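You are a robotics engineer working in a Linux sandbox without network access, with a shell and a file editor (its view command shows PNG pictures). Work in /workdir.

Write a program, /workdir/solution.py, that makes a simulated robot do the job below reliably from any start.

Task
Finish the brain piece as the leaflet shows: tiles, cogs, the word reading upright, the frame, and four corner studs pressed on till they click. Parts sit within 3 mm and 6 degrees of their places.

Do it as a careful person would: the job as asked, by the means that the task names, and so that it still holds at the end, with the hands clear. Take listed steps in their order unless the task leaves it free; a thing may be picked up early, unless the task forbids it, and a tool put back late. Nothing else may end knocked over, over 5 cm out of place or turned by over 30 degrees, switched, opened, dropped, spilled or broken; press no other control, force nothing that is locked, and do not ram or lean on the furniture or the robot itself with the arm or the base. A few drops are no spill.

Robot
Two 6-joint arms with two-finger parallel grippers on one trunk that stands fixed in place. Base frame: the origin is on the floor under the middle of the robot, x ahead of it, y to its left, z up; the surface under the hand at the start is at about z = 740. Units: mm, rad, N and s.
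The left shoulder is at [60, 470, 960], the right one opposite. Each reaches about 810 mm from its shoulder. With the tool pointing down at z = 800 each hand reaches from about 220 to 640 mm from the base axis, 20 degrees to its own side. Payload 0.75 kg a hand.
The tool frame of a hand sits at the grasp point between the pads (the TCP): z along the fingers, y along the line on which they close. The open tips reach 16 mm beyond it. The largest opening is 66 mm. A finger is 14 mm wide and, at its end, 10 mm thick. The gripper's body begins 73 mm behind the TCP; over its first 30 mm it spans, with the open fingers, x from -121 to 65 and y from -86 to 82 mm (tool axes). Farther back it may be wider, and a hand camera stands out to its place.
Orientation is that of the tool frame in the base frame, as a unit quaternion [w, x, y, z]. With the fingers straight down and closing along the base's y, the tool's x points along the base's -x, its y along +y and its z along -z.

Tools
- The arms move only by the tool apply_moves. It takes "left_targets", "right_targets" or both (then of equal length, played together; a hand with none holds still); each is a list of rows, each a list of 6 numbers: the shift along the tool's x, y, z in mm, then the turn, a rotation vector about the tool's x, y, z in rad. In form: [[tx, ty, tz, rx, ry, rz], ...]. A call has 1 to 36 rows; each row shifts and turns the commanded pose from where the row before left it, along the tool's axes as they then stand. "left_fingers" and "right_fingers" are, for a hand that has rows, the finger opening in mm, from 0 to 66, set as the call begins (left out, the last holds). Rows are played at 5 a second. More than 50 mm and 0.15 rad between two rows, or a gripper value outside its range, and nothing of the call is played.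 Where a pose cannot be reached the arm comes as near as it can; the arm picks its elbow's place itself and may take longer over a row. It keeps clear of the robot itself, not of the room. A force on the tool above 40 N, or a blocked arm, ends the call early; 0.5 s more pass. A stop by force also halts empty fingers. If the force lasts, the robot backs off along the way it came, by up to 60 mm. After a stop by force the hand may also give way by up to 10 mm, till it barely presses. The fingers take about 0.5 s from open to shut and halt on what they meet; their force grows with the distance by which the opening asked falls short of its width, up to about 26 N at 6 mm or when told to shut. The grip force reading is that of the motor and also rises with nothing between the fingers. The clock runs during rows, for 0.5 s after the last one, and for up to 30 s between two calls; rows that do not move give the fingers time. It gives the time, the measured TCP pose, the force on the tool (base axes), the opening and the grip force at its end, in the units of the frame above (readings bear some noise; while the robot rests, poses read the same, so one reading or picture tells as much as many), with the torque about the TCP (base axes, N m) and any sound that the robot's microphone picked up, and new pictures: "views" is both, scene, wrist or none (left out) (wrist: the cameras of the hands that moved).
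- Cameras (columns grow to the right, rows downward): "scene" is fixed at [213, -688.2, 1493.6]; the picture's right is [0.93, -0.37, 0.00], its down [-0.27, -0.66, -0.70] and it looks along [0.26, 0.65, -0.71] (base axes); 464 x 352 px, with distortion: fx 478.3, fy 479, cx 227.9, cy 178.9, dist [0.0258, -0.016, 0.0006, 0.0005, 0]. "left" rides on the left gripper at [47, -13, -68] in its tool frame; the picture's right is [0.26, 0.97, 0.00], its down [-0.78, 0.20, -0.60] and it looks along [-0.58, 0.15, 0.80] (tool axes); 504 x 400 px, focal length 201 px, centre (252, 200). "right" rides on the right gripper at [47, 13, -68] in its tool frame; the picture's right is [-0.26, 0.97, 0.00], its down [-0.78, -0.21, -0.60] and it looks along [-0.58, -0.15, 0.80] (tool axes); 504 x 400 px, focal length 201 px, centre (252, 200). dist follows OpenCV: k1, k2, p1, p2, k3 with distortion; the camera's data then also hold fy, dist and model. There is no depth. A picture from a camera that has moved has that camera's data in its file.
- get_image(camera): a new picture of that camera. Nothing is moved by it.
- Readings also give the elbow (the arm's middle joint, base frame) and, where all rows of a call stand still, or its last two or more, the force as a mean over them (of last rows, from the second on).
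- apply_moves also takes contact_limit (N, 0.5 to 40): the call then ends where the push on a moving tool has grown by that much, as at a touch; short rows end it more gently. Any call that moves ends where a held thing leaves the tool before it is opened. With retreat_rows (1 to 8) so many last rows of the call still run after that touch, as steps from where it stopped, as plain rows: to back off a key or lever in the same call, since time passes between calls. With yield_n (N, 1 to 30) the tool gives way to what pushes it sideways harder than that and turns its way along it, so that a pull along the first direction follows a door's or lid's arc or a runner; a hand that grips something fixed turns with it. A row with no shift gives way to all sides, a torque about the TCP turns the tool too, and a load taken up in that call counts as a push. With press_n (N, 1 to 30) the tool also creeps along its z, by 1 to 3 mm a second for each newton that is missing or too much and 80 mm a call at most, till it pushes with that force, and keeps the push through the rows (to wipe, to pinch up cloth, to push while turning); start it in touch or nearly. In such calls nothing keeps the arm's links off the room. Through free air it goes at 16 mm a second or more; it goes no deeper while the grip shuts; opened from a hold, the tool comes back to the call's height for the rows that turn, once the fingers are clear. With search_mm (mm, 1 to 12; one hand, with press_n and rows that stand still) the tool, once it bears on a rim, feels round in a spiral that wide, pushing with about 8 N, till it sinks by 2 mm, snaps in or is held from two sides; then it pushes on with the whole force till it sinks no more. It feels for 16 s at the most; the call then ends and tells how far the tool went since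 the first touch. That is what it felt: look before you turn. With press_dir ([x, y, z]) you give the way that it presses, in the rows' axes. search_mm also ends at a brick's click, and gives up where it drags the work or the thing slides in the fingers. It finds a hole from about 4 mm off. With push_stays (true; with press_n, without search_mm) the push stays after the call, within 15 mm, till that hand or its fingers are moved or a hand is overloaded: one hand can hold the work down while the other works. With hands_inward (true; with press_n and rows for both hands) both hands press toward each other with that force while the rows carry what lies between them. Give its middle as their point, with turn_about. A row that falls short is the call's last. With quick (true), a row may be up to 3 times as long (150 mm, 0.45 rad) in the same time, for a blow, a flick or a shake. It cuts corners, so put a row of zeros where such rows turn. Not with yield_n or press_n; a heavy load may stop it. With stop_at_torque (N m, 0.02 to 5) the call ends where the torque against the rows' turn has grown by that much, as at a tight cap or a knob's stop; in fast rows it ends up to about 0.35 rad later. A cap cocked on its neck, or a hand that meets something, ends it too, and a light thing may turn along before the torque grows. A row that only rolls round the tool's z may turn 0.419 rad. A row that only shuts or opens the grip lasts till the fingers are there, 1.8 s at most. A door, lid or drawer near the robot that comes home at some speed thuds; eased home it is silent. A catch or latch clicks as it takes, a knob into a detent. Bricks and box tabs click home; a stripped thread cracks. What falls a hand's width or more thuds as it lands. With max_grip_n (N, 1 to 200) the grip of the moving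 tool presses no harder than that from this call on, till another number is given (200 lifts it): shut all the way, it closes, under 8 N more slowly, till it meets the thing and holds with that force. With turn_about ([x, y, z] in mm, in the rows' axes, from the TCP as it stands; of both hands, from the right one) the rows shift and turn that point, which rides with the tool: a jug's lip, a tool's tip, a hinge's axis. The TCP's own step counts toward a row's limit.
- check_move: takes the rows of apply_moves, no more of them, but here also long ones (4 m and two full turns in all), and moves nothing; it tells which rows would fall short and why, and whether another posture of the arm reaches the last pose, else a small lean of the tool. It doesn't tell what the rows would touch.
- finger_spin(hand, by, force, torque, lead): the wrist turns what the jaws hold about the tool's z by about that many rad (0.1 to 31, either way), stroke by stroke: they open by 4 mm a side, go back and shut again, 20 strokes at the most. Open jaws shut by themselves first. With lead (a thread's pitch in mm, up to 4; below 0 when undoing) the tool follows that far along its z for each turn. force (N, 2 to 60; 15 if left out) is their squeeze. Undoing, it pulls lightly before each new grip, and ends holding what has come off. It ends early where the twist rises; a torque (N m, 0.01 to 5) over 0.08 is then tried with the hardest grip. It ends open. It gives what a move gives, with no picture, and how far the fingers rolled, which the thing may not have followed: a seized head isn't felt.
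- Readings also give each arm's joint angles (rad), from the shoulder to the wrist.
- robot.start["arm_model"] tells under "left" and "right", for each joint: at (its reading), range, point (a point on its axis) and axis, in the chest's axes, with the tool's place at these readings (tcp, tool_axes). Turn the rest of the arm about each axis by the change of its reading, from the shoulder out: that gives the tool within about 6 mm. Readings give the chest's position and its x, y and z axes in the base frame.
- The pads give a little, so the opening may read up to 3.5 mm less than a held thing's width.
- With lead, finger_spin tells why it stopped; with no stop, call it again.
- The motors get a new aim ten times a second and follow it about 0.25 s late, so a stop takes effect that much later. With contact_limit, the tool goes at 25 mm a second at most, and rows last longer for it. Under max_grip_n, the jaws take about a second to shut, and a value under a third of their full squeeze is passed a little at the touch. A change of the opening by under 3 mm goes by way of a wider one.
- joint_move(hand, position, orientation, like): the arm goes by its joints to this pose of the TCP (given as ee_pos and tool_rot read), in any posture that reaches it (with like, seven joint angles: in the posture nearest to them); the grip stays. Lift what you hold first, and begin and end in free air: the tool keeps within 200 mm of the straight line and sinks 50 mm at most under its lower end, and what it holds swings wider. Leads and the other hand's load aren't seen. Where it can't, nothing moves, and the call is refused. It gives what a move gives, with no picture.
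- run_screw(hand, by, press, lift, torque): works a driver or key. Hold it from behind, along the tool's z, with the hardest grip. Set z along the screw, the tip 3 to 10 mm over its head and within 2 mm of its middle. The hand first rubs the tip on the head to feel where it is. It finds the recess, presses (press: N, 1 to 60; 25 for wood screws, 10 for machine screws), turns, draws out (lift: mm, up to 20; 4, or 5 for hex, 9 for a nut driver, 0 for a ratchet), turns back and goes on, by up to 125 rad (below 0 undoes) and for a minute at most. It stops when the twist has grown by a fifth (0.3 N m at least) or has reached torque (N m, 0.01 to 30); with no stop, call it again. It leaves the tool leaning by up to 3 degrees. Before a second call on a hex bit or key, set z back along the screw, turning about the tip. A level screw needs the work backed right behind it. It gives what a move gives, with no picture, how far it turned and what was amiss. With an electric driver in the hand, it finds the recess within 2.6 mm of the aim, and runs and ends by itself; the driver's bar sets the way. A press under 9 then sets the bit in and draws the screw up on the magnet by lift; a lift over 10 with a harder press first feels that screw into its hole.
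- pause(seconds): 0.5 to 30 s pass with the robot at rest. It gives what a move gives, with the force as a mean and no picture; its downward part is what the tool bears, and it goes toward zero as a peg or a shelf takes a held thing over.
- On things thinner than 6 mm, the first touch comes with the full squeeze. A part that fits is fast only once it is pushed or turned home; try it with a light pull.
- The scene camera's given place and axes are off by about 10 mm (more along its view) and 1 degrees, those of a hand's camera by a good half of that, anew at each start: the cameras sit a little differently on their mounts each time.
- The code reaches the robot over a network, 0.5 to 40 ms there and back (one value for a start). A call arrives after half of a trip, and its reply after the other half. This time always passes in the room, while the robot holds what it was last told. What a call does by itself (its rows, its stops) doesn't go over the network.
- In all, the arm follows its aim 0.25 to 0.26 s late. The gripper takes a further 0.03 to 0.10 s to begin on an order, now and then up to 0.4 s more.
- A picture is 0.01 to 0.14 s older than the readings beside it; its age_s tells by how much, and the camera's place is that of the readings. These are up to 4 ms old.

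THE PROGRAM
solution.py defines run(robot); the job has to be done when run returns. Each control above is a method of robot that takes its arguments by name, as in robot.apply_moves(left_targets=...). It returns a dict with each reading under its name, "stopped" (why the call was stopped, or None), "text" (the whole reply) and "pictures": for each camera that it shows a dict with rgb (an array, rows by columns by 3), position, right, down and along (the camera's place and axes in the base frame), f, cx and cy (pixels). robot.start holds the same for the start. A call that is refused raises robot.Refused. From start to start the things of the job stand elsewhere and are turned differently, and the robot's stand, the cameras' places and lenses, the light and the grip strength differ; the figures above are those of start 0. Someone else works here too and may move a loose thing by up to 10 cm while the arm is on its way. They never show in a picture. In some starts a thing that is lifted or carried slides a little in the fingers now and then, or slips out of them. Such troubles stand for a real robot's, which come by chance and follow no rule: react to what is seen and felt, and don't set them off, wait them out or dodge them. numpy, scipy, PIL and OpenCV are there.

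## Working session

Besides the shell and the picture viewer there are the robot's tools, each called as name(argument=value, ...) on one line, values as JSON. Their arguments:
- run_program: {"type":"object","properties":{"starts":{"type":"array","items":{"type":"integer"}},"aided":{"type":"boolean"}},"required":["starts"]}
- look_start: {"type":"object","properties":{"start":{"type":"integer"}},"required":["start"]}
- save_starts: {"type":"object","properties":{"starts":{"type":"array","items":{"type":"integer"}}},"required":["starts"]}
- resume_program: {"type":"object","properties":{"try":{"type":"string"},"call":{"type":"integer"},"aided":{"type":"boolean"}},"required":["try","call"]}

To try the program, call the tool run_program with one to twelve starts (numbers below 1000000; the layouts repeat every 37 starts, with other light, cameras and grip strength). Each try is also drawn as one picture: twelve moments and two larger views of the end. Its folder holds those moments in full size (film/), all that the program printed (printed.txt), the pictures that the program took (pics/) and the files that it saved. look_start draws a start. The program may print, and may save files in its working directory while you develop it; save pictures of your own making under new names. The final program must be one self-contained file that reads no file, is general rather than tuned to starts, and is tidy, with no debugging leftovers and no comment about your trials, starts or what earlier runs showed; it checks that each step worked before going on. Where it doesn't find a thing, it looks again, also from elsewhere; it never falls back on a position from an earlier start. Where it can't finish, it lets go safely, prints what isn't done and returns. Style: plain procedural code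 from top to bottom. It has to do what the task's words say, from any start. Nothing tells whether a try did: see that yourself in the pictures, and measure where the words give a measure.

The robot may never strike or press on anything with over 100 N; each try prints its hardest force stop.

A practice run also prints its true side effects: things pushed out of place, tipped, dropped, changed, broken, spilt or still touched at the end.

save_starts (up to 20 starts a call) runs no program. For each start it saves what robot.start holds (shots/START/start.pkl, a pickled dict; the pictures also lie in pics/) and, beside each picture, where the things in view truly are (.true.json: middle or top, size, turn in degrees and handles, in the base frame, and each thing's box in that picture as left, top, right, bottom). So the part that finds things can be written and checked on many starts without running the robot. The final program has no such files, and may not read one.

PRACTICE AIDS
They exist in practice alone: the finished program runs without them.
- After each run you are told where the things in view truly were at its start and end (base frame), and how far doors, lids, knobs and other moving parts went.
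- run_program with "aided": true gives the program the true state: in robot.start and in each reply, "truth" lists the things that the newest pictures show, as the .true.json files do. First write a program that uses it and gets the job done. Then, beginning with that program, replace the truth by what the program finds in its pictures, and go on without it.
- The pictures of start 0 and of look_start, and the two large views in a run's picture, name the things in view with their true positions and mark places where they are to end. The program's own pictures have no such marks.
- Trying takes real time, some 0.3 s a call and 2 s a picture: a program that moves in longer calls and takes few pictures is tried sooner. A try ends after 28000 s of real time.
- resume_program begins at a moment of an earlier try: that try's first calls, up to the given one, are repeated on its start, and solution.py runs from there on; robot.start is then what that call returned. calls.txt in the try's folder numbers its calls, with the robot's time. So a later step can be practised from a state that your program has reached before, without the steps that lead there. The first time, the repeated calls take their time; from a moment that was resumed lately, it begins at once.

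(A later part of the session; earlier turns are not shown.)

View /workdir/dev/a.png

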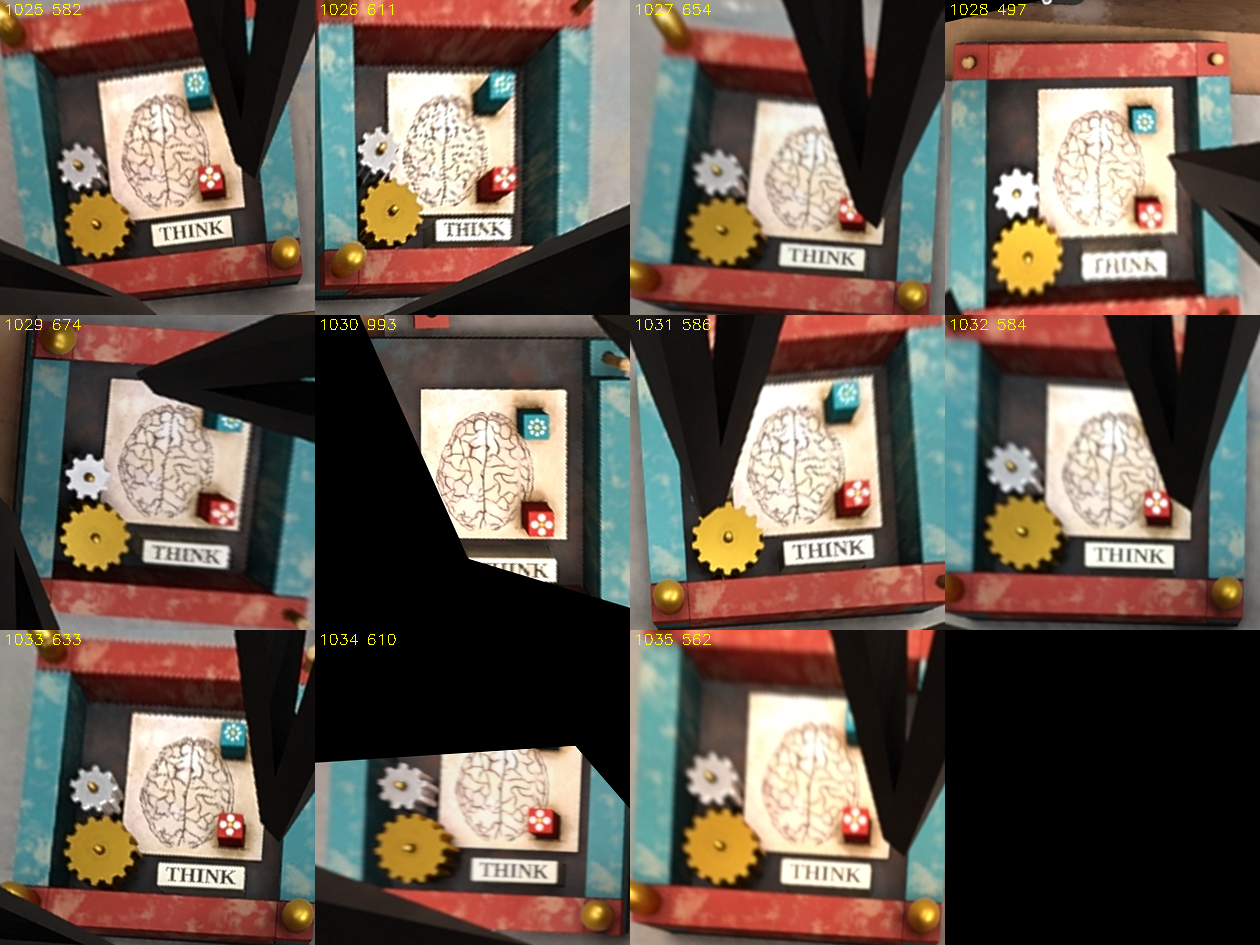

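```bash
cd /workdir && cat src/70_plan.py
```

```text
# ---------------------------------------------------------------- planning

PLANNED_REACH = 596.0
LOWEST_JOINTS, HIGHEST_JOINTS = (-180, -180, -180, -75, 15, -165), (180, 68.3, 65, 75, 118, 165)
LEANS = np.arange(-30, 51, 5) * DEG
# Changes of lean that take a small part past its balance, and where the hands meet to roll a bar over.
TIPPING_TURNS = np.array([-70, -60, 60, 70]) * DEG
MEETING = np.array([390.0, 0.0, 840.0])
# Cuts through a finger: z, x from and to, and y from and to beyond the tip.
FINGER_CUTS = [(16.5, -2, 9, 0, 4), (10, -4, 10.5, 0, 7), (2, -6.5, 11.5, 1, 10), (-8, -10, 13.5, 2, 13),
               (-21, -14, 16, 3, 18), (-35, -19, 20, 4, 45), (-55, -26, 24, 6, 55)]
BODY_POINTS = ([(x, y, -73) for x in (-35, 35) for y in (-86, -43, 0, 43, 86)]
               + [(x, y, z) for y in (-28, 0, 28)
                  for x, z in ((68, -73), (47, -64), (-80, -73), (-121, -73), (-121, -135))]
               + [(x, y, -200) for x in (-45, 45) for y in (-45, 45)])
TIP = np.array([3.5, 0, 16.2])
# How far ahead the robot keeps the TCP and the gripper's body, to be clear of its own trunk.
LEAST_AHEAD, BODY_AHEAD = 228.0, 178.0


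def obstacles(job, skip=None):
    """All that the hand keeps off. Cogs on their axles get a wider berth, since a touch would turn them."""
    loose = [(thing["pose"], thing["kind"]) for thing in job["loose"] if thing is not skip]
    berths = [(thing["pose"], shape([], [thing["kind"]["corners"] * [1.15, 1.15, 1]]))
              for thing in job["placed"] if "cog" in thing["kind"]["name"]]
    return [job["board"], job["leaflet"]] + built(job) + loose + berths


def varied(job, costs):
    """Costs with some chance in them once a step has gone wrong, so that the next try differs."""
    return costs + min(job["setbacks"], 4) * 0.6 * job["chance"].random(costs.shape)


def height_maps(job, skip=None):
    """The height of everything on a millimetre grid: with a slight margin, with a wide one, and its lows."""
    x, y = map_grid(1.0)
    top = np.full((x.size, y.size), TABLE_Z, np.float32)
    for frame, model in obstacles(job, skip):
        corners = carry(frame, model["corners"])[:, :2] - MAP_LOW
        rows, columns = (slice(max(int(low), 0), max(int(high) + 2, 0))
                         for low, high in zip(corners.min(0), corners.max(0)))
        for planes in model["solids"]:
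            nx, ny, nz, offset = moved_solid(frame, planes).T[..., None, None]
            nz = np.where(abs(nz) < 1e-6, 1e-6, nz)
            z = -(nx * x[rows] + ny * y[:, columns] + offset) / nz
            upper, lower = np.where(nz > 0, z, np.inf).min(0), np.where(nz < 0, z, -np.inf).max(0)
            top[rows, columns] = np.maximum(top[rows, columns], np.where(upper > lower, upper, 0))
    near, wide = (cv2.getStructuringElement(cv2.MORPH_ELLIPSE, (size, size)) for size in (5, 17))
    return {"near": cv2.dilate(top, near), "wide": cv2.dilate(top, wide),
            "low": cv2.erode(np.where(table_depth(job, x, y) > 0, top, np.float32(0)), wide)}


def look_up(heights, points):
    cells = np.clip(np.round(points[..., :2] - MAP_LOW).astype(int), 0, np.array(heights.shape) - 1)
    return heights[cells[..., 0], cells[..., 1]]


def hand_points(widths, gap):
    """Points on the hand, for each width of a grip that opens by the gap on each side."""
    fingers = np.array([(x, side * y, z, side) for z, x0, x1, y0, y1 in FINGER_CUTS for side in (-1, 1)
                        for x in (x0, (x0 + x1) / 2, x1) for y in (y0, (y0 + y1 + gap) / 2, y1 + gap)])
    points = np.vstack([fingers, np.c_[BODY_POINTS, np.zeros(len(BODY_POINTS))]])
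    return points[:, :3] + np.multiply.outer(np.asarray(widths) / 2, np.outer(points[:, 3], [0, 1, 0]))


def carry_all(frames, points):
    return points @ frames[..., :3, :3].swapaxes(-1, -2) + frames[..., None, :3, 3]


def within_limits(hand, tools, reach):
    """Which tool poses the arm can take."""
    joints, body = backward(hand, tools) / DEG, carry_all(tools, np.array(BODY_POINTS))
    clear = (body[..., 0] + 0.2 * np.maximum(body[..., 2] - 860, 0)).min(-1) > BODY_AHEAD
    return ((wrist_reach(hand, tools) < reach) & clear & (tools[..., 0, 3] > LEAST_AHEAD)
            & np.all((joints > LOWEST_JOINTS) & (joints < HIGHEST_JOINTS), axis=-1))


def tool_costs(world, hand, tools, widths, gap):
    """How awkward each tool pose is; endless where the arm can't take it or the hand would touch something."""
    costs = np.full(tools.shape[:-2], np.inf)
    able = within_limits(hand, tools, PLANNED_REACH)
    tools = tools[able]
    points = carry_all(tools, hand_points(np.broadcast_to(widths, able.shape)[able], gap))
    touching, crowded = (points[..., 2] - look_up(world[name], points) < 0.3 for name in ("near", "wide"))
    joints = backward(hand, tools)
    cost = ((1 + tools[:, 2, 2]) * 12 + (tools[:, 2, 1] / 0.12) ** 2
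            + (joints[:, 5] / 2.5) ** 2 + (joints[:, 3] / 0.9) ** 2
            + (np.maximum(wrist_reach(hand, tools) - 560, 0) / 22) ** 2
            + (np.maximum(joints[:, 1] / DEG - 62, 0) / 3) ** 2
            + (np.maximum(joints[:, 4] / DEG - 102, 0) / 5) ** 2 + 0.25 * crowded.sum(1))
    costs[able] = np.where(touching.any(1), np.inf, cost)
    return costs


def resting_frame(thing):
    """The frame at a part's middle, within the part, whose axes are its own and whose z points up the most."""
    rot = max(Rotation.create_group("O").as_matrix(),
              key=lambda rot: (thing["pose"][:3, :3] @ rot)[2, 2] + 1e-3 * rot.trace())
    return pose(np.round(rot), UP * thing["kind"]["size"][2] / 2)


def grasp_table(kind, rest, rough=False):
    """The ways to hold a part that rests like this: tool poses in the part's frame, like ones along the first axis.

    Rough ways meet the part askew; they only serve to fetch it from where no square grip reaches.
    Leaning fingers reach past the middle of a stud, which would else squirt out.
    """
    upright, on_end, is_round = rest[2, 2] > 0.5, abs(rest[2, 2]) > 0.5, kind["round"]
    extent, rows = abs(rest[:3, :3]).T @ kind["size"], []
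    turns = kind["turns"] if upright else 1
    count = turns * int(np.ceil(ROUND / turns)) if is_round and on_end else 4
    offsets = {200: np.arange(-20, 66, 16 if rough else 8), 60: (-14, 0, 14)}.get(kind["size"][0], (0,))
    skews = np.array([0] if count > 4 or not rough else [-30, -15, 0, 15, 30]) * DEG
    rolls = np.array([-18, -9, 0, 9, 18] if rough else [0]) * DEG
    for heading in np.arange(count // turns) * 2 * np.pi / count:
        ahead, closing = rot_z(heading).T[:2]
        width = kind["size"][0] if count > 4 else abs(closing) @ extent
        if width > 61 or (is_round and abs(rest[2, :3] @ closing) > 0.5):
            continue
        for lean, offset, higher, skew, roll in product(LEANS, offsets if width < 50 else (0,), (0, 3), skews, rolls):
            if upright:
                beyond = 7.5 * np.sin(lean) * abs(np.sin(lean)) * (kind["name"] == "stud")
                contact = UP * (kind["grip"] + 5.5 * abs(np.sin(lean)) + higher - extent[2] / 2) + beyond * ahead
            else:
                contact = UP * (higher / 2 - 1) - rest[2, :3] * 2.5 * is_round
            rot = rot_z(heading + skew) @ rot_x(roll) @ tool_rot(0, lean)
            wide = width / np.cos(skew) + 24 * abs(np.tan(skew)) + 10 * abs(np.sin(roll))
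            cost = (0.6 * higher + 3 * (width > 50) + (skew / 0.2) ** 2
                    + (((offset - 44) / 30) ** 2 if extent[0] > 100 else abs(offset) / 10))
            if wide < 62 and (BODY_POINTS @ rot[2]).min() - TIP @ rot[2] + contact[2] > extent[2] / 2 + 4:
                rows.append((rest @ pose(rot, contact - offset * ahead - rot @ TIP), wide, cost, lean, heading))
    table = dict(zip(("tools", "width", "cost", "lean", "heading"), map(np.array, zip(*rows))))
    return dict(table, tools=np.array([level(0, 0, 0, turn * 2 * np.pi / turns) @ table["tools"]
                                       for turn in range(turns)]))


def grasp_costs(world, hand, frame, table, gap, wanted=True):
    """For each way to hold a part at this pose, its cost and which of the like ones is best."""
    costs = np.full(table["tools"].shape[:2], np.inf)
    wanted = np.broadcast_to(wanted, costs.shape[1])
    if wanted.any():
        costs[:, wanted] = tool_costs(world, hand, frame @ table["tools"][:, wanted], table["width"][wanted], gap)
    return costs.min(0), costs.argmin(0)


def free_spots(world, kind):
    """Level poses on bare, flat ground with room for a part and the fingers round it."""
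    half = kind["size"][:2] / 2 + [4, 12] if kind["size"][0] > 100 else np.full(2, kind["size"][0] / 2 + 14)
    patch = np.array([(u, v, 0)
                      for u, v in product(*(np.linspace(-reach, reach, int(reach / 6) + 2) for reach in half))])
    places = np.array(list(product(np.arange(230, 620, 12.0), np.arange(-408, 409, 24.0), [0])))
    found = []
    for yaw in np.arange(0, 360, 30) * DEG:
        spots = np.tile(level(0, 0, 0, yaw), (len(places), 1, 1))
        spots[:, :3, 3] = places
        spots[:, 2, 3] = look_up(world["near"], carry_all(spots, patch)).max(1)
        lows = look_up(world["low"], carry_all(spots, patch * [*np.maximum(1 - 16 / half, 0), 0])).min(1)
        found.append(spots[(spots[:, 2, 3] < BOARD_Z + 0.5) & (spots[:, 2, 3] - lows < 0.5)])
    return np.vstack(found)


def plan_entry(hand, table, choice, like, put, final):
    return {"hand": hand, "grasp": table["tools"][like, choice], "width": table["width"][choice], "put": put,
            "final": final}


def plan_transfer(world, thing, goal, table, picks):
    """Straight to the goal if one hand can do that, else to a spot from which one can; None if there is no way."""
    kind = thing["kind"]
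    ends = {hand: grasp_costs(world, hand, shift(0, 0, 1.5) @ goal, table, 2.5) for hand in HANDS}
    places = {hand: ends[hand][0] + table["cost"] for hand in HANDS}
    hand = min(HANDS, key=lambda hand: (picks[hand][0] + places[hand]).min())
    choice = np.argmin(picks[hand][0] + places[hand])
    if np.isfinite(picks[hand][0][choice] + places[hand][choice]) and not thing.get("askew"):
        put = goal @ table["tools"][ends[hand][1][choice], choice]
        return plan_entry(hand, table, choice, picks[hand][1][choice], put, True)
    if not any(np.isfinite(picks[hand][0]).any() for hand in HANDS):
        return None
    spots = free_spots(world, kind)
    spots = spots[np.arctan2(spots[:, 1, 0], spots[:, 0, 0]) % (2 * np.pi) < 2 * np.pi / kind["turns"] - 0.01]
    giver, taker = (min(HANDS, key=lambda hand: costs[hand].min())
                    for costs in ({hand: picks[hand][0] for hand in HANDS}, places))
    far = np.maximum(*(np.linalg.norm(spots[:, :2, 3] - shoulder(hand)[:2], axis=1) for hand in (giver, taker)))
    near = np.linalg.norm(spots[:, :2, 3] - thing["pose"][:2, 3], axis=1)
    best, found = (np.inf, None), 0
    for spot in spots[np.argsort(np.maximum(far, 480) + 0.1 * near)][:500]:
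        onward = min((grasp_costs(world, hand, spot, table, 5, np.isfinite(places[hand]))[0] + places[hand]).min()
                     for hand in HANDS)
        for hand in HANDS if np.isfinite(onward) else ():
            puts, likes = grasp_costs(world, hand, spot, table, 5, np.isfinite(picks[hand][0]))
            costs = onward + puts + picks[hand][0] + table["cost"]
            choice = np.argmin(costs)
            found += np.isfinite(costs[choice])
            if costs[choice] < best[0]:
                put = spot @ table["tools"][likes[choice], choice]
                best = costs[choice], plan_entry(hand, table, choice, picks[hand][1][choice], put, False)
        if found > 25:
            break
    return best[1]


def tipped_by(rest, heading, turn):
    """The pose of a part that was taken from this heading, once the hand has leant on by such a turn."""
    return pose(rot_y(-turn) @ rot_z(-heading)) @ inverse(rest)


def tipping_costs(kind, rest, table, turn):
    """For each way to hold a part, how awkward it is to tip it by this turn; endless unless that helps to right it."""
    ups = np.array([tipped_by(rest, heading, turn)[2, :3] for heading in table["heading"]])
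    righted = ups[:, 2] > 0.7 if rest[2, 2] > -0.5 else abs(ups[:, 2]) < 0.6
    helps = (righted & (abs(ups) @ kind["size"] < 45)) | (turn == 0)
    lean = table["lean"] + turn
    costs = table["cost"] + 12 * (1 - np.cos(lean)) + 3 * (abs(turn) < 65 * DEG)
    return np.where(helps & (lean > LEANS[0] - 0.01) & (lean < LEANS[-1] + 0.01), costs, np.inf)


def righting_costs(kind, rest, table, hand):
    """For each way to hold a part, how awkward it is to right it so. A bar's top must face the other hand."""
    if "bar" in kind["name"]:
        return np.where(table["tools"][0, :, 2, 1] * SIDE[hand] < 0.5, table["cost"], np.inf)
    return np.min([tipping_costs(kind, rest, table, turn) for turn in TIPPING_TURNS], axis=0)


def onward_cost(world, kind, frame):
    """How awkward it will be to go on righting a part that is let go in this pose."""
    rest = resting_frame({"kind": kind, "pose": frame})
    if rest[2, 2] > 0.5:
        return 0.0
    settled = level(*(frame @ rest)[:2, 3], 0, yaw_of(frame @ rest)) @ inverse(rest)
    settled = raised(settled, carry(frame, kind["corners"])[:, 2].min() - carry(settled, kind["corners"])[:, 2].min())
    table = grasp_table(kind, rest)
    costs = {hand: righting_costs(kind, rest, table, hand) for hand in HANDS}
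    return min((grasp_costs(world, hand, settled, table, 5, np.isfinite(costs[hand]))[0] + costs[hand]).min()
               for hand in HANDS)


def plan_set_down(job, world, thing, rest, table, picks, turns):
    """Brings a part to a handy spot, tipping it toward upright by one of the given turns on the way."""
    kind, options = thing["kind"], []
    spots = free_spots(world, kind)
    for hand, turn in product(HANDS, turns):
        away = np.linalg.norm(spots[:, :2, 3] - shoulder(hand)[:2], axis=1)
        awkward = ((away - 420) / 70) ** 2 + np.linalg.norm(spots[:, :2, 3] - thing["pose"][:2, 3], axis=1) / 200
        costs = picks[hand][0] + tipping_costs(kind, rest, table, turn)
        for choice in [choice for choice in np.argsort(costs)[:6] if np.isfinite(costs[choice])]:
            tipped, width = tipped_by(rest, table["heading"][choice], turn), table["width"][choice]
            tool, lowest = tipped @ table["tools"][0, choice], carry(tipped, kind["corners"])[:, 2].min()
            fall = max(lowest + 0.4 - carry(tool, hand_points(width, 5))[:, 2].min(), 0)
            tools = spots @ raised(tool, fall - lowest)
            order = np.argsort(awkward + 1e3 * ~within_limits(hand, tools, PLANNED_REACH))[:400]
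            totals = costs[choice] + 2 * fall + awkward[order] + tool_costs(world, hand, tools[order], width, 5)
            options += [(total, hand, choice, tool)
                        for total, tool in zip(varied(job, totals), tools[order]) if total < np.inf]
    best, tried = (np.inf, None), []
    for total, hand, choice, tool in sorted(options, key=lambda option: option[0]):
        frame = tool @ inverse(table["tools"][0, choice])
        if total >= best[0] or len(tried) >= 60:
            break
        if not any((abs(frame - other)[:3] < [0.3, 0.3, 0.3, 30]).all() for other in tried):
            tried.append(frame)
            total += min(onward_cost(world, kind, frame), 50)
            if total < best[0]:
                best = total, plan_entry(hand, table, choice, picks[hand][1][choice], tool, False)
    return best[1]


def plan_hand_over(job, world, thing, rest, table, picks):
    """Rolls a bar a quarter turn toward upright: one hand offers it aslant, the other takes it from its own side."""
    best, spine = (np.inf,), np.array([TIP, -100 * UP])
    for (giver, taker), turn in product((HANDS, HANDS[::-1]), (-np.pi / 2, np.pi / 2)):
        rolled = pose(np.round(rot_x(turn)) @ rest[:3, :3], rest[:3, 3])
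        if rolled[2, 2] < rest[2, 2]:
            continue
        ups, slants = np.array([rest[:3, 2], rolled[:3, 2]]), unit(UP + np.outer([SIDE[giver], SIDE[taker]], [0, 1, 0]))
        rot = np.vstack([slants, np.cross(*slants)]).T @ np.vstack([ups, np.cross(*ups)])
        meeting, other = pose(rot, MEETING - rot @ rest[:3, 3]), grasp_table(thing["kind"], rolled)
        offers = picks[giver][0] + table["cost"] + grasp_costs(world, giver, meeting, table, 21)[0]
        takes, likes = grasp_costs(world, taker, meeting, other, 21)
        apart = (carry_all(table["tools"][0], spine)[:, None, :, 0]
                 - carry_all(other["tools"][likes, np.arange(len(likes))], spine)[..., 0])
        pairs = np.where((apart.min(-1) > 75) | (apart.max(-1) < -75), offers[:, None] + takes, np.inf)
        choice = np.argmin((pairs + other["cost"]).min(1))
        if (pairs[choice] + other["cost"]).min() < best[0]:
            offer = plan_entry(giver, table, choice, 0, meeting @ table["tools"][0, choice], False)
            best = ((pairs[choice] + other["cost"]).min(), offer, rolled, other,
                    {taker: (pairs[choice], likes), giver: (pairs[choice] + np.inf, likes)})
    onward = len(best) > 1 and plan_set_down(job, world, thing, *best[2:], [0.0])
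    return dict(best[1], onward=onward) if onward else None


def easiest_approach(job, world, place, table, rolls):
    """The place, rolled a little about its long axis where that brings it within easier reach."""
    places = [place @ pose(rot_x(roll), (0, 0, 12 * abs(roll))) for roll in rolls]
    goals = [shift(0, 0, 1.5) @ job["panel"] @ other for other in places]
    costs = [min((grasp_costs(world, hand, goal, table, 2.5)[0] + table["cost"]).min() for hand in HANDS)
             + (roll / 0.08) ** 2 for goal, roll in zip(goals, rolls)]
    return places[np.argmin(costs)]


def plan_move(job, thing, place):
    """The next pick and put that brings a part toward its place (without one: to a handy spot), or None."""
    world, rest = height_maps(job, thing), resting_frame(thing)
    for gap, rough in ((5, False), (2.5, False), (4, True)):
        table = grasp_table(thing["kind"], rest, rough)
        table["cost"] = varied(job, table["cost"])
        picks = {hand: grasp_costs(world, hand, thing["pose"], table, gap) for hand in HANDS}
        if rough or place is None:
            plan = None
        elif rest[2, 2] > 0.5:
            if "bar" in thing["kind"]["name"] and gap == 5:
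                place = easiest_approach(job, world, place, table, np.array([0, -3, 3, -5, 5]) * DEG)
            plan = plan_transfer(world, thing, job["panel"] @ place, table, picks)
        elif "bar" in thing["kind"]["name"]:
            plan = plan_hand_over(job, world, thing, rest, table, picks)
        else:
            plan = plan_set_down(job, world, thing, rest, table, picks, TIPPING_TURNS)
        if not plan and gap < 5:
            plan = plan_set_down(job, world, thing, rest, table, picks, [0.0])
        if plan:
            return dict(plan, gap=gap, rough=rough, place=place)
    return None
```

```bash
cd /workdir && cat src/75_hand.py
```

```text
# ---------------------------------------------------------------- getting about

CARRY_Z = 803.0


def raised(frame, height):
    return shift(0, 0, height) @ frame


def straightened(tool, part):
    """A tool pose with part of its lean taken out."""
    return pose(cv2.Rodrigues(part * np.cross(UP, tool[:3, 2]))[0] @ tool[:3, :3], tool[:3, 3])


def travel(job, hand, tool, load=(), drop=0, **options):
    """Moves to a pose by the shortest of a few routes that is clear; the load lists points that ride along."""
    park(job, HANDS[1 - HANDS.index(hand)])
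    job[hand]["parked"] = False
    if job[hand]["astray"]:
        reset_aim(job, hand)
    points = np.vstack([hand_points(66.0, 0), *load])
    heights, start, routes = height_maps(job)["wide"], tool_now(job, hand), []
    for part, higher, back in product((0, 0.5), (0, 40, 90), (0, 60, 120, 200)):
        stops = [raised(end, max(CARRY_Z + higher - carry(end, points)[:, 2].min(), least))
                 for end, least in ((straightened(start, part), 0), (tool, drop))]
        stops[1:1] = [shift(-back, 0, 0) @ stop for stop in stops if back]
        steps = np.array([step for ends in zip(stops, stops[1:]) for step in glide(hand, *ends, 15)])
        swept = carry_all(steps, points)
        brushing = np.maximum(look_up(heights, swept) + 6 - swept[..., 2], 0).max(1).sum()
        beyond = (~within_limits(hand, np.vstack([stops[:1], steps]), MOST_REACH)).sum()
        routes.append((5 * brushing + 100 * beyond + 120 * part + higher + back, stops))
        if routes[-1][0] < 20:
            break
    stops = min(routes, key=lambda route: route[0])[1]
    note("  travel", hand, "%.0f" % min(route[0] for route in routes), tool[:3, 3])  #DBG
    return move(job, hand, [stop for stop in stops if min(abs(stop - end).max() for end in (start, tool)) > 3] + [tool],
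                **options)


def park(job, hand):
    if not job[hand]["parked"]:
        travel(job, hand, mirrored(hand, *REST))
        reset_aim(job, hand)
    job[hand]["parked"] = True


def viewpoints(job, thing):
    """A hand and two poses side by side from which its camera sees a part well."""
    kind, middle, best = thing["kind"], middle_of(thing), (np.inf,)
    world, length = height_maps(job, thing), kind["size"][0]
    marks = middle + np.outer(np.array([-0.5, -0.44, -0.36, 0, 0.36, 0.44, 0.5]) * length, thing["pose"][:3, 0])
    for hand, far in product(HANDS, (75, 120)):
        rots = [tool_rot(azimuth(hand, middle) + turn * DEG, lean * DEG)
                for turn in range(-75, 76, 15) for lean in range(-10, 46, 5)]
        tools = np.array([[pose(rot, middle - rot @ (22, aside, far + 0.45 * length)) for rot in rots]
                          for aside in (-45, 45)])
        local = (marks - tools[..., None, :3, 3]) @ tools[..., :3, :3]
        unseen = hidden(MOUNT[hand][:3, 3], local.reshape(-1, 3), finger_solids(66.0), 3).reshape(local.shape[:-1])
        unseen |= ~in_picture(job[hand]["lens"], carry(inverse(MOUNT[hand]), local), 15)
        rays = middle + unit(carry_all(tools, MOUNT[hand][None, :3, 3]) - middle) * np.arange(15, 90, 5)[:, None]
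        covered = (look_up(world["near"], rays) > rays[..., 2]).any(-1)
        costs = (tool_costs(world, hand, tools, 66.0, 0) + 8 * unseen.mean(-1) + 6 * covered).sum(0)
        costs = varied(job, costs)
        cost = costs.min() + far / 20 + job[hand]["parked"] + np.linalg.norm(middle - shoulder(hand)) / 100
        if cost < best[0]:
            best = (cost, hand, list(tools[:, np.argmin(costs)]))
    return best[1:]


def look_at(job, thing):
    """Two close views of a thing, or none if no hand gets to see it."""
    found = viewpoints(job, thing)
    if not found:
        return []
    hand, (first, second) = found
    return [travel(job, hand, first, opening=66, look=True), move(job, hand, [second], look=True)]


def inspect(job, thing):
    """Measures a part closely where it was spotted; False if it isn't there."""
    views = look_at(job, thing)
    known = bool(views) and recognise(job, thing, views)
    note("  inspect", thing["kind"]["name"], known, "%.2f" % thing.get("match", 0), middle_of(thing), "tilt %.0f yaw %.0f" % (tilt_of(thing["pose"]) / DEG, yaw_of(thing["pose"]) / DEG), thing.get("askew"))  #DBG
    for view in views: snap(job, "inspect", view, [(thing["pose"], thing["kind"])])  #DBG
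    return known


# ---------------------------------------------------------------- picking up

def still_there(job, thing, view):
    """Corrects a part's pose by a view from just above it; False if the view doesn't show it there.

    A stud's outline is faint, and setbacks make this less choosy.
    """
    kind, sights = thing["kind"], [sight_of(job, view, built(job))]
    fit = fit_shape(kind, thing["pose"], sights, thing["pose"],
                    held_to([1.5, 1.5, 0.8, 0.35 * DEG, 0.35 * DEG, 1.5 * DEG]), (7, 5, 4, 3, 2, 2))
    slack = 0.21 if kind["name"] == "stud" else 0.07 * job["setbacks"]
    misprinted = fit["pose"][2, 2] > 0.7 and print_match(kind, fit["pose"], sights) < 0.4 - slack
    there = fit["match"] > max(0.56 - slack, 0.35) and not misprinted
    note("  hover %.2f n %d l %.2f" % (fit["match"], fit["count"], print_match(kind, fit["pose"], sights)), fit["pose"][:3, 3] - thing["pose"][:3, 3], untwist(inverse(thing["pose"]) @ fit["pose"])[3:] / DEG)  #DBG
    snap(job, "hover", view, [(fit["pose"], thing["kind"])], built(job))  #DBG
    if there:
        thing["pose"] = fit["pose"]
    return there


def holding(job, hand):
    return job[hand]["width"] > 8


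def held_pose(job, hold):
    return tool_now(job, hold["hand"]) @ hold["pose"]


def tooth_turns(kind):
    """The turns from which to begin a fit; a cog may have turned by a part of a tooth."""
    parts = (0, -1 / 3, 1 / 3) if "cog" in kind["name"] else (0,)
    return [level(0, 0, 0, part * 2 * np.pi / kind["turns"]) for part in parts]


def measure_held(job, hold, view):
    """Fits the pose of the held part in the tool frame, where it may have slid; False if it isn't seen there."""
    kind, before = hold["kind"], hold["pose"]
    _, camera, blocks, margin = sight_of(job, view, built(job), 0.7)
    sights = [(view, inverse(view_tool(job, view)) @ camera, blocks, margin)]
    to_tool = frame_shift_matrix(shift(*-TIP) @ before)
    stiffness = to_tool.T @ held_to([1.0, 0.4, 0.6, 0.6 * DEG, 1.0 * DEG, 0.6 * DEG]) @ to_tool
    if kind["round"]:
        stiffness[5, :] /= 6
        stiffness[:, 5] /= 6
    fits = [fit_shape(kind, before @ turn, sights, before @ turn, stiffness, (6, 4, 3, 2, 2))
            for turn in tooth_turns(kind)]
    fit = max(fits, key=lambda fit: fit["match"] + 0.03 * (fit is fits[0]))
    if len(fits) > 1: note("  teeth", np.array([fit["match"] for fit in fits]))  #DBG
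    swings = np.arange(-4, 5) * min(2.5 / kind["size"][0], 4 * DEG)
    frames = [pose(rot_y(swing), TIP) @ shift(*-TIP) @ before for swing in swings]
    shifts = np.array(list(product(np.arange(-8, 8.1), [0], np.arange(-6, 8.1))))
    if fit["match"] < max(hold.get("match", 0) - 0.15, 0.45):
        slid = locate(kind, frames, shifts, sights, stiffness * 0.3)
        note("  slid? %.2f -> %.2f" % (fit["match"], slid["match"]))  #DBG
        fit = slid if worth(kind, slid, sights) > worth(kind, fit, sights) + 0.12 else fit
    fit = by_print(kind, fit, (shift(*step) @ frame for step in shifts for frame in frames[2:7:2]),
                   sights, stiffness * 0.3)
    note("  held %.2f n %d w %.1f l %.2f" % (fit["match"], fit["count"], view["width"], print_match(kind, fit["pose"], sights)), untwist(fit["pose"] @ inverse(before))[3:] / DEG, fit["pose"][:3, 3] - before[:3, 3])  #DBG
    snap(job, "held", view, [(view_tool(job, view) @ fit["pose"], kind)], built(job))  #DBG
    seen = worth(kind, fit, sights) > 0.35
    if seen:
        hold.update(pose=fit["pose"], match=fit["match"])
    return seen


def let_go(job, hand, opening):
    """Opens the fingers and draws them up along their pads."""
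    send(job, hand, [], opening=opening)
    tool = tool_now(job, hand)
    move(job, hand, [shift(*35 * unit(UP - tool[2, 1] * tool[:3, 1])) @ tool], stride=12)


def pick(job, thing, plan):
    """Takes a part; returns how it is held, or None with the hand empty and clear of it."""
    hand, grasp, kind = plan["hand"], plan["grasp"], thing["kind"]
    up = (thing["pose"] @ resting_frame(thing))[:3, 2]
    above, opening = shift(*20 * up), min(plan["width"] + 2 * plan["gap"], 66)
    view = travel(job, hand, raised(above @ thing["pose"] @ grasp, 30), opening=66, look=True)
    if not still_there(job, thing, view):
        return None
    view = move(job, hand, [above @ thing["pose"] @ grasp], opening=opening, look=True)
    if not still_there(job, thing, view):
        return None
    tool = thing["pose"] @ grasp
    for _ in range(2):
        lower(job, hand, shift(*TIP), tool @ shift(*TIP), 4.5, 0, up[:2] / up[2])
        bear(job, hand, np.zeros(6))
        left = -remaining(job, hand, shift(*TIP), tool @ shift(*TIP))[0][2]
        if left < 2.2:
            break
    if left < 4:
        send(job, hand, [], opening=0)
    note("  closed w %.1f of %.1f" % (job[hand]["width"], plan["width"]), carry(inverse(tool_now(job, hand)) @ tool, TIP) - TIP, job["reply"][hand + "_grasp_force"])  #DBG
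    if left >= 4 or job["clicked"] or not holding(job, hand) or job[hand]["width"] > plan["width"] + 3:
        let_go(job, hand, opening)
        return None
    hold = {"hand": hand, "kind": kind, "pose": inverse(tool_now(job, hand)) @ thing["pose"], "origin": tool,
            "panel": job["panel"]}
    hold["pose"][1, 3] -= carry(hold["pose"] @ grasp, TIP)[1]
    measure_held(job, hold, move(job, hand, [raised(above @ tool, 15)], look=True))
    return hold


# ---------------------------------------------------------------- putting down

def load_of(hold):
    half = hold["kind"]["size"] / 2
    return carry(hold["pose"], list(product(np.linspace(-half[0], half[0], 9), (-half[1], half[1]), (0, 2 * half[2]))))


def fallen(job, hold):
    """The part that has slipped from the fingers, as it may lie below them."""
    frame = held_pose(job, hold)
    note("  FALLEN", frame[:3, 3])  #DBG
    return {"kind": hold["kind"], "pose": level(*frame[:2, 3], ground_at(job, *frame[:2, 3]), yaw_of(frame))}


def set_down(job, hold, tool):
    """Puts the held part on the ground; returns it as it should now lie."""
    hand, kind = hold["hand"], hold["kind"]
    view = holding(job, hand) and travel(job, hand, raised(tool, 20), load_of(hold), 20, look=True)
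    if not holding(job, hand):
        return fallen(job, hold)
    measure_held(job, hold, view)
    corners = np.vstack([carry(tool @ hold["pose"], kind["corners"]), carry(tool, hand_points(job[hand]["width"], 5))])
    lower(job, hand, np.eye(4), raised(tool, (ground_at(job, *corners[:, :2].T) - corners[:, 2]).max() - 1), 6, 1)
    thing = {"kind": kind, "pose": held_pose(job, hold), "laid": True}
    let_go(job, hand, min(job[hand]["width"] + 11, 66))
    return thing


def hand_over(job, hold, plan):
    """Passes the held part to the other hand, which sets it down; returns it as it should now lie."""
    giver, onward = hold["hand"], plan["onward"]
    taker, tool = onward["hand"], hold["origin"]
    view = holding(job, giver) and travel(job, giver, plan["put"], load_of(hold), look=True)
    if not holding(job, giver):
        return fallen(job, hold)
    measure_held(job, hold, view)
    thing = {"kind": hold["kind"], "pose": held_pose(job, hold)}
    view = move(job, taker, [thing["pose"] @ onward["grasp"] @ shift(0, 0, -45)], opening=66, look=True)
    if still_there(job, thing, view):
        move(job, taker, [thing["pose"] @ onward["grasp"]], stride=10)
        send(job, taker, [], opening=0)
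        note("  taken w %.1f of %.1f" % (job[taker]["width"], onward["width"]), carry(inverse(tool_now(job, taker)) @ thing["pose"] @ onward["grasp"], TIP) - TIP)  #DBG
    empty = giver if abs(job[taker]["width"] - onward["width"]) < 5 else taker
    if empty == giver:
        hold, tool = dict(hold, hand=taker, pose=inverse(tool_now(job, taker)) @ thing["pose"]), onward["put"]
        hold["pose"][1, 3] -= carry(hold["pose"] @ onward["grasp"], TIP)[1]
    send(job, empty, [], opening=66)
    move(job, empty, [tool_now(job, empty) @ shift(0, 0, -60), mirrored(empty, *REST)])
    reset_aim(job, empty)
    job[empty]["parked"] = True
    job["setbacks"] += empty == taker
    return set_down(job, hold, tool)


def put_aside(job, hold):
    """Sets the held part down on the nearest handy spot."""
    hand, world = hold["hand"], height_maps(job)
    if not holding(job, hand):
        return fallen(job, hold)
    tools = free_spots(world, hold["kind"]) @ inverse(hold["pose"])
    costs = (tool_costs(world, hand, raised(tools, 2), job[hand]["width"], 5)
             + np.linalg.norm(tools[:, :3, 3] - tool_now(job, hand)[:3, 3], axis=1) / 100)
    return set_down(job, hold, tools[np.argmin(costs)] if np.isfinite(costs).any() else hold["origin"])


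# ---------------------------------------------------------------- fitting parts into their places

# How far aside of the goal each round of feeling leads, and how widely the wrist swings in it.
SEARCH = [(0.8, 0.012), (-0.8, 0.016), (1.8, 0.02), (-1.8, 0.022), (0.5, 0.026)]
SEATED = 2.5


def measure_panel(job, views, hold=None, fewest=12):
    """The panel's pose as these views show it, or None. The panel can slide, so the job's pose follows it."""
    others = built(job)[1:] + ([(held_pose(job, hold), hold["kind"])] if hold else [])
    sights, start = [sight_of(job, view, others) for view in views], job["panel"]
    to_tool = frame_shift_matrix(inverse(view_tool(job, views[-1])) @ start)
    stiffness = to_tool.T @ held_to([2.0, 2.0, 1.2] + [0.4 * DEG] * 3) @ to_tool
    fit = fit_shape(job["panel shape"], start, sights, start, stiffness, (7, 5, 4, 3, 2, 2))
    if fit["match"] < 0.7 and fit["count"] >= 12:
        frames = [start @ level(0, 0, 0, turn * DEG) for turn in np.arange(-9, 10, 1.5)]
        slid = locate(job["panel shape"], frames, shift_grid(24, 1.5), sights, stiffness)
        note("  panel slid? %.2f -> %.2f" % (fit["match"], slid["match"]))  #DBG
        fit = slid if slid["match"] > fit["match"] + 0.15 else fit
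    at = carry(inverse(start), view_tool(job, views[-1])[:3, 3])  #DBG
    note("  panel %.2f n %d" % (fit["match"], fit["count"]), carry(fit["pose"], at) - carry(job["panel"], at), untwist(inverse(job["panel"]) @ fit["pose"])[3:] / DEG, fit["pose"][:2, 3])  #DBG
    snap(job, "panel", views[-1], [(fit["pose"], job["panel shape"])], others)  #DBG
    if fit["match"] < 0.55 or fit["count"] < fewest:
        return None
    shift_panel(job, fit["pose"])
    return fit["pose"]


def find_panel(job, views, hold=None):
    """Measures the panel, and searches the views for it if it has been moved; None if they don't show it."""
    before, panel = job["panel"], measure_panel(job, views, hold)
    if panel is None:
        yaws = yaw_of(before) + np.arange(-45, 46, 3) * DEG
        score, frame = max((spot_panel(job, view, yaws) for view in views), key=lambda found: found[0])
        note("  spotted panel %.2f" % score, frame[:2, 3], yaw_of(frame) / DEG)  #DBG
        shift_panel(job, frame)
        panel = measure_panel(job, views, hold, 80) if score > 0.3 else None
        shift_panel(job, before if panel is None else panel)
    return panel


def nearest_turn(kind, goal, frame):
    """The goal, turned by the part's symmetry to lie nearest to a pose."""
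    turn = yaw_of(inverse(goal) @ frame)
    return goal @ level(0, 0, 0, turn if kind["turns"] == ROUND else turn - wrap(turn, 2 * np.pi / kind["turns"]))


def lift_of(kind, frame, goal):
    """How far above its seat the highest part of a part's underside is."""
    base = kind["corners"] * ([0.2, 0.2, 0] if kind["round"] else [1, 1, 0])
    return carry(inverse(goal) @ frame, base)[:, 2].max()


def in_reach(hand, tool):
    """Whether the arm can take a pose at all, with none of the margins that planning keeps."""
    joints = backward(hand, tool) / DEG
    return wrist_reach(hand, tool) < MOST_REACH + 4 and joints[1] < 72 and joints[4] < 123 and abs(joints[5]) < 173


def goal_of(job, hold, place):
    """Where the held part is to go, by the panel as its hand has last seen it."""
    return nearest_turn(hold["kind"], hold["panel"] @ place, held_pose(job, hold))


def peek(job, hold, tool):
    """Looks for the panel from beside and above a pose that doesn't show it, and comes back to that pose over it."""
    hand, over_panel, panel = hold["hand"], inverse(job["panel"]) @ tool, None
    others = [raised(tool @ shift(0, side * 40, 0), 15) for side in (-1, 1)]
    others += [raised(shift(*back * unit(wrist_of(hand, tool) * [1, 1, 0])) @ tool, 110) for back in (-50, 0)]
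    for other in others:
        if panel is None and within_limits(hand, other[None], MOST_REACH)[0]:
            panel = find_panel(job, [move(job, hand, [other], look=True)], hold)
            note("  PEEK", panel is not None)  #DBG
    if panel is None or not in_reach(hand, job["panel"] @ over_panel):
        return None
    travel(job, hand, job["panel"] @ over_panel, load_of(hold), 20)
    return panel


def hover(job, hold, place, toward):
    """Brings the held part over its place and measures the panel from there; False if that fails."""
    hand, kind = hold["hand"], hold["kind"]
    for _ in range(3):
        goal = nearest_turn(kind, job["panel"] @ place, toward)
        if not (holding(job, hand) and in_reach(hand, goal @ inverse(hold["pose"]))):
            note("  OUT OF REACH", holding(job, hand))  #DBG
            return False
        tool = raised(goal, kind["entry"] + 26) @ inverse(hold["pose"])
        view = travel(job, hand, tool, load_of(hold), 20, look=True)
        if not (holding(job, hand) and measure_held(job, hold, view)):
            return False
        hold["panel"] = measure_panel(job, [view], hold)
        if hold["panel"] is None:
            hold["panel"] = peek(job, hold, tool)
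        if hold["panel"] is None:
            return False
        off = inverse(goal_of(job, hold, place)) @ held_pose(job, hold)
        if np.linalg.norm(off[:2, 3]) < 5 and tilt_of(off) < 1.3 * DEG and abs(yaw_of(off)) < 6 * DEG:
            break
    return True


def look_closely(job, hold):
    """Measures the held part and the panel once more; either may have slid at the touch."""
    view = send(job, hold["hand"], [], look=True)
    measure_held(job, hold, view)
    others = built(job)[1:] + [(held_pose(job, hold), hold["kind"])]
    fit = track_panel(job, view, hold["panel"], 1.5, (7, 5, 4, 3, 2, 2), others)
    note("  close %.2f n %d" % (fit["match"], fit["count"]), carry(fit["pose"] @ inverse(hold["panel"]), held_pose(job, hold)[:3, 3]) - held_pose(job, hold)[:3, 3])  #DBG
    if fit["match"] > 0.7 and fit["count"] > 24:
        hold["panel"] = fit["pose"]
        shift_panel(job, fit["pose"])


def sink(job, hold, place, height, enough):
    """Lowers the held part to a height above its seat, feeling for the way till it is low enough.

    Returns how high it stays. It is steered to the goal down to its entry, and guided by its seat below that.
    """
    hand, kind = hold["hand"], hold["kind"]
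    for search in SEARCH + [None]:
        frame, goal = held_pose(job, hold), goal_of(job, hold, place)
        target = height - min(lift_of(kind, frame, goal) - (inverse(goal) @ frame)[2, 3], 2)
        lower(job, hand, hold["pose"], raised(goal, target), 3.5, kind["entry"] - target)
        look_closely(job, hold)
        frame, goal = held_pose(job, hold), goal_of(job, hold, place)
        left = lift_of(kind, frame, goal)
        note("  left %.1f tilt %.1f" % (left, tilt_of(inverse(goal) @ frame) / DEG), (inverse(goal) @ frame)[:3, 3])  #DBG
        if left < enough or not search or not holding(job, hand) or tilt_of(inverse(goal) @ frame) > 6 * DEG:
            return left
        feel(job, hand, hold["pose"], goal, *search)


def grip_higher(job, hold):
    """Takes a stud that stands on its post a little higher up, so that the fingertips keep off the frame."""
    hand, frame = hold["hand"], held_pose(job, hold)
    bear(job, hand, np.zeros(6))
    tool = raised(tool_now(job, hand), 3)
    send(job, hand, [], opening=30)
    move(job, hand, [raised(tool, 12)], stride=8)
    lower(job, hand, np.eye(4), tool, 3.5)
    bear(job, hand, np.zeros(6))
    send(job, hand, [], opening=0)
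    hold["pose"] = inverse(tool_now(job, hand)) @ frame
    note("  regripped", tool_now(job, hand)[:3, 3] - tool[:3, 3], job[hand]["width"])  #DBG


def press_home(job, hold, forces):
    """Presses the held stud straight down, harder and harder till it clicks."""
    hand = hold["hand"]
    for force in forces:
        if job["clicked"] or job["reply"]["stopped"]:
            break
        bear(job, hand, torques_for(job, hand, hold["pose"][:3, 3], force), (0.4, 0.7, 1, 1))
        note("  pressed", force, held_pose(job, hold)[:3, 3], "push %.1f" % push_of(job, hand), joint_torques(job, hand), torques_for(job, hand, hold["pose"][:3, 3], force))  #DBG


def insert(job, hold, place, toward):
    """Guides the held part into its place; True once it is in far enough to be let go."""
    hand, kind, entry = hold["hand"], hold["kind"], hold["kind"]["entry"]
    caught = max(entry - 2.4, 4.6)
    for attempt in range(3):
        if not hover(job, hold, place, toward):
            return False
        left = sink(job, hold, place, entry - 4.5, caught)
        if left < caught and entry > 10:
            left = sink(job, hold, place, 0, SEATED)
        if left < caught and kind["name"] == "stud":
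            press_home(job, hold, (6, 10, 14))
            if not job["clicked"]:
                grip_higher(job, hold)
                press_home(job, hold, (6, 12, 19))
        if job["clicked"] or (left < caught and (left < SEATED + 1 or attempt or "bar" not in kind["name"])):
            return True
        if not holding(job, hand):
            return False
        bear(job, hand, np.zeros(6))
        move(job, hand, [raised(tool_now(job, hand), entry + 15 - left)], stride=8)
    return False


def measure_seat(job, thing, goal, views):
    """Measures a part on the panel, in views that are placed by the panel itself; True if it is seated."""
    kind = thing["kind"]
    for view in views:
        fit = track_panel(job, view, job["panel"], 2, (5, 4, 3, 2, 2), built(job)[1:] + [(goal, kind)])
        if fit["match"] > 0.55:
            view["correction"] = job["panel"] @ inverse(fit["pose"])
    sights = [sight_of(job, view, built(job)) for view in views]
    snug, slack = held_to([0.7, 0.7, 0.4, 0.3 * DEG, 0.3 * DEG, 3 * DEG]), held_to([2, 2, 3, 4 * DEG, 4 * DEG, 6 * DEG])
    starts = [(goal, snug), (thing["pose"], slack)] + [(raised(goal, height), slack) for height in (0, 4, 8)]
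    fits = [fit_shape(kind, start @ turn, sights, start @ turn, stiffness, (5, 4, 3, 2, 2))
            for (start, stiffness), turn in product(starts, tooth_turns(kind))]
    offs = [inverse(nearest_turn(kind, goal, fit["pose"])) @ fit["pose"] for fit in fits]
    seated = [lift_of(kind, off, np.eye(4)) < SEATED and np.linalg.norm(off[:2, 3]) < 2.5 for off in offs]
    best = np.argmax([worth(kind, fit, sights) + 0.04 * good for fit, good in zip(fits, seated)])
    match = fits[best]["match"] * (print_match(kind, fits[best]["pose"], sights) > 0.45)
    thing.update(pose=fits[best]["pose"], measured=match > (0.45 if seated[best] else 0.65))
    note("  check %.2f n %d l %.2f" % (fits[best]["match"], fits[best]["count"], print_match(kind, fits[best]["pose"], sights)), seated[best], "lift %.1f" % lift_of(kind, offs[best], np.eye(4)), untwist(offs[best]) * [1, 1, 1, 57, 57, 57], np.array([fit["match"] for fit in fits]))  #DBG
    for view in views: snap(job, "check", view, [(thing["pose"], kind)], built(job))  #DBG
    askew = kind["round"] and abs(yaw_of(offs[best])) > 4 * DEG and job["setbacks"] < 4
    return seated[best] and match > 0.55 and not askew


def check_seat(job, thing, place):
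    """Looks at a part that was let go in its place; True if it is seated."""
    views = look_at(job, thing)
    if views:
        find_panel(job, views)
    return measure_seat(job, thing, nearest_turn(thing["kind"], job["panel"] @ place, thing["pose"]), views)
```

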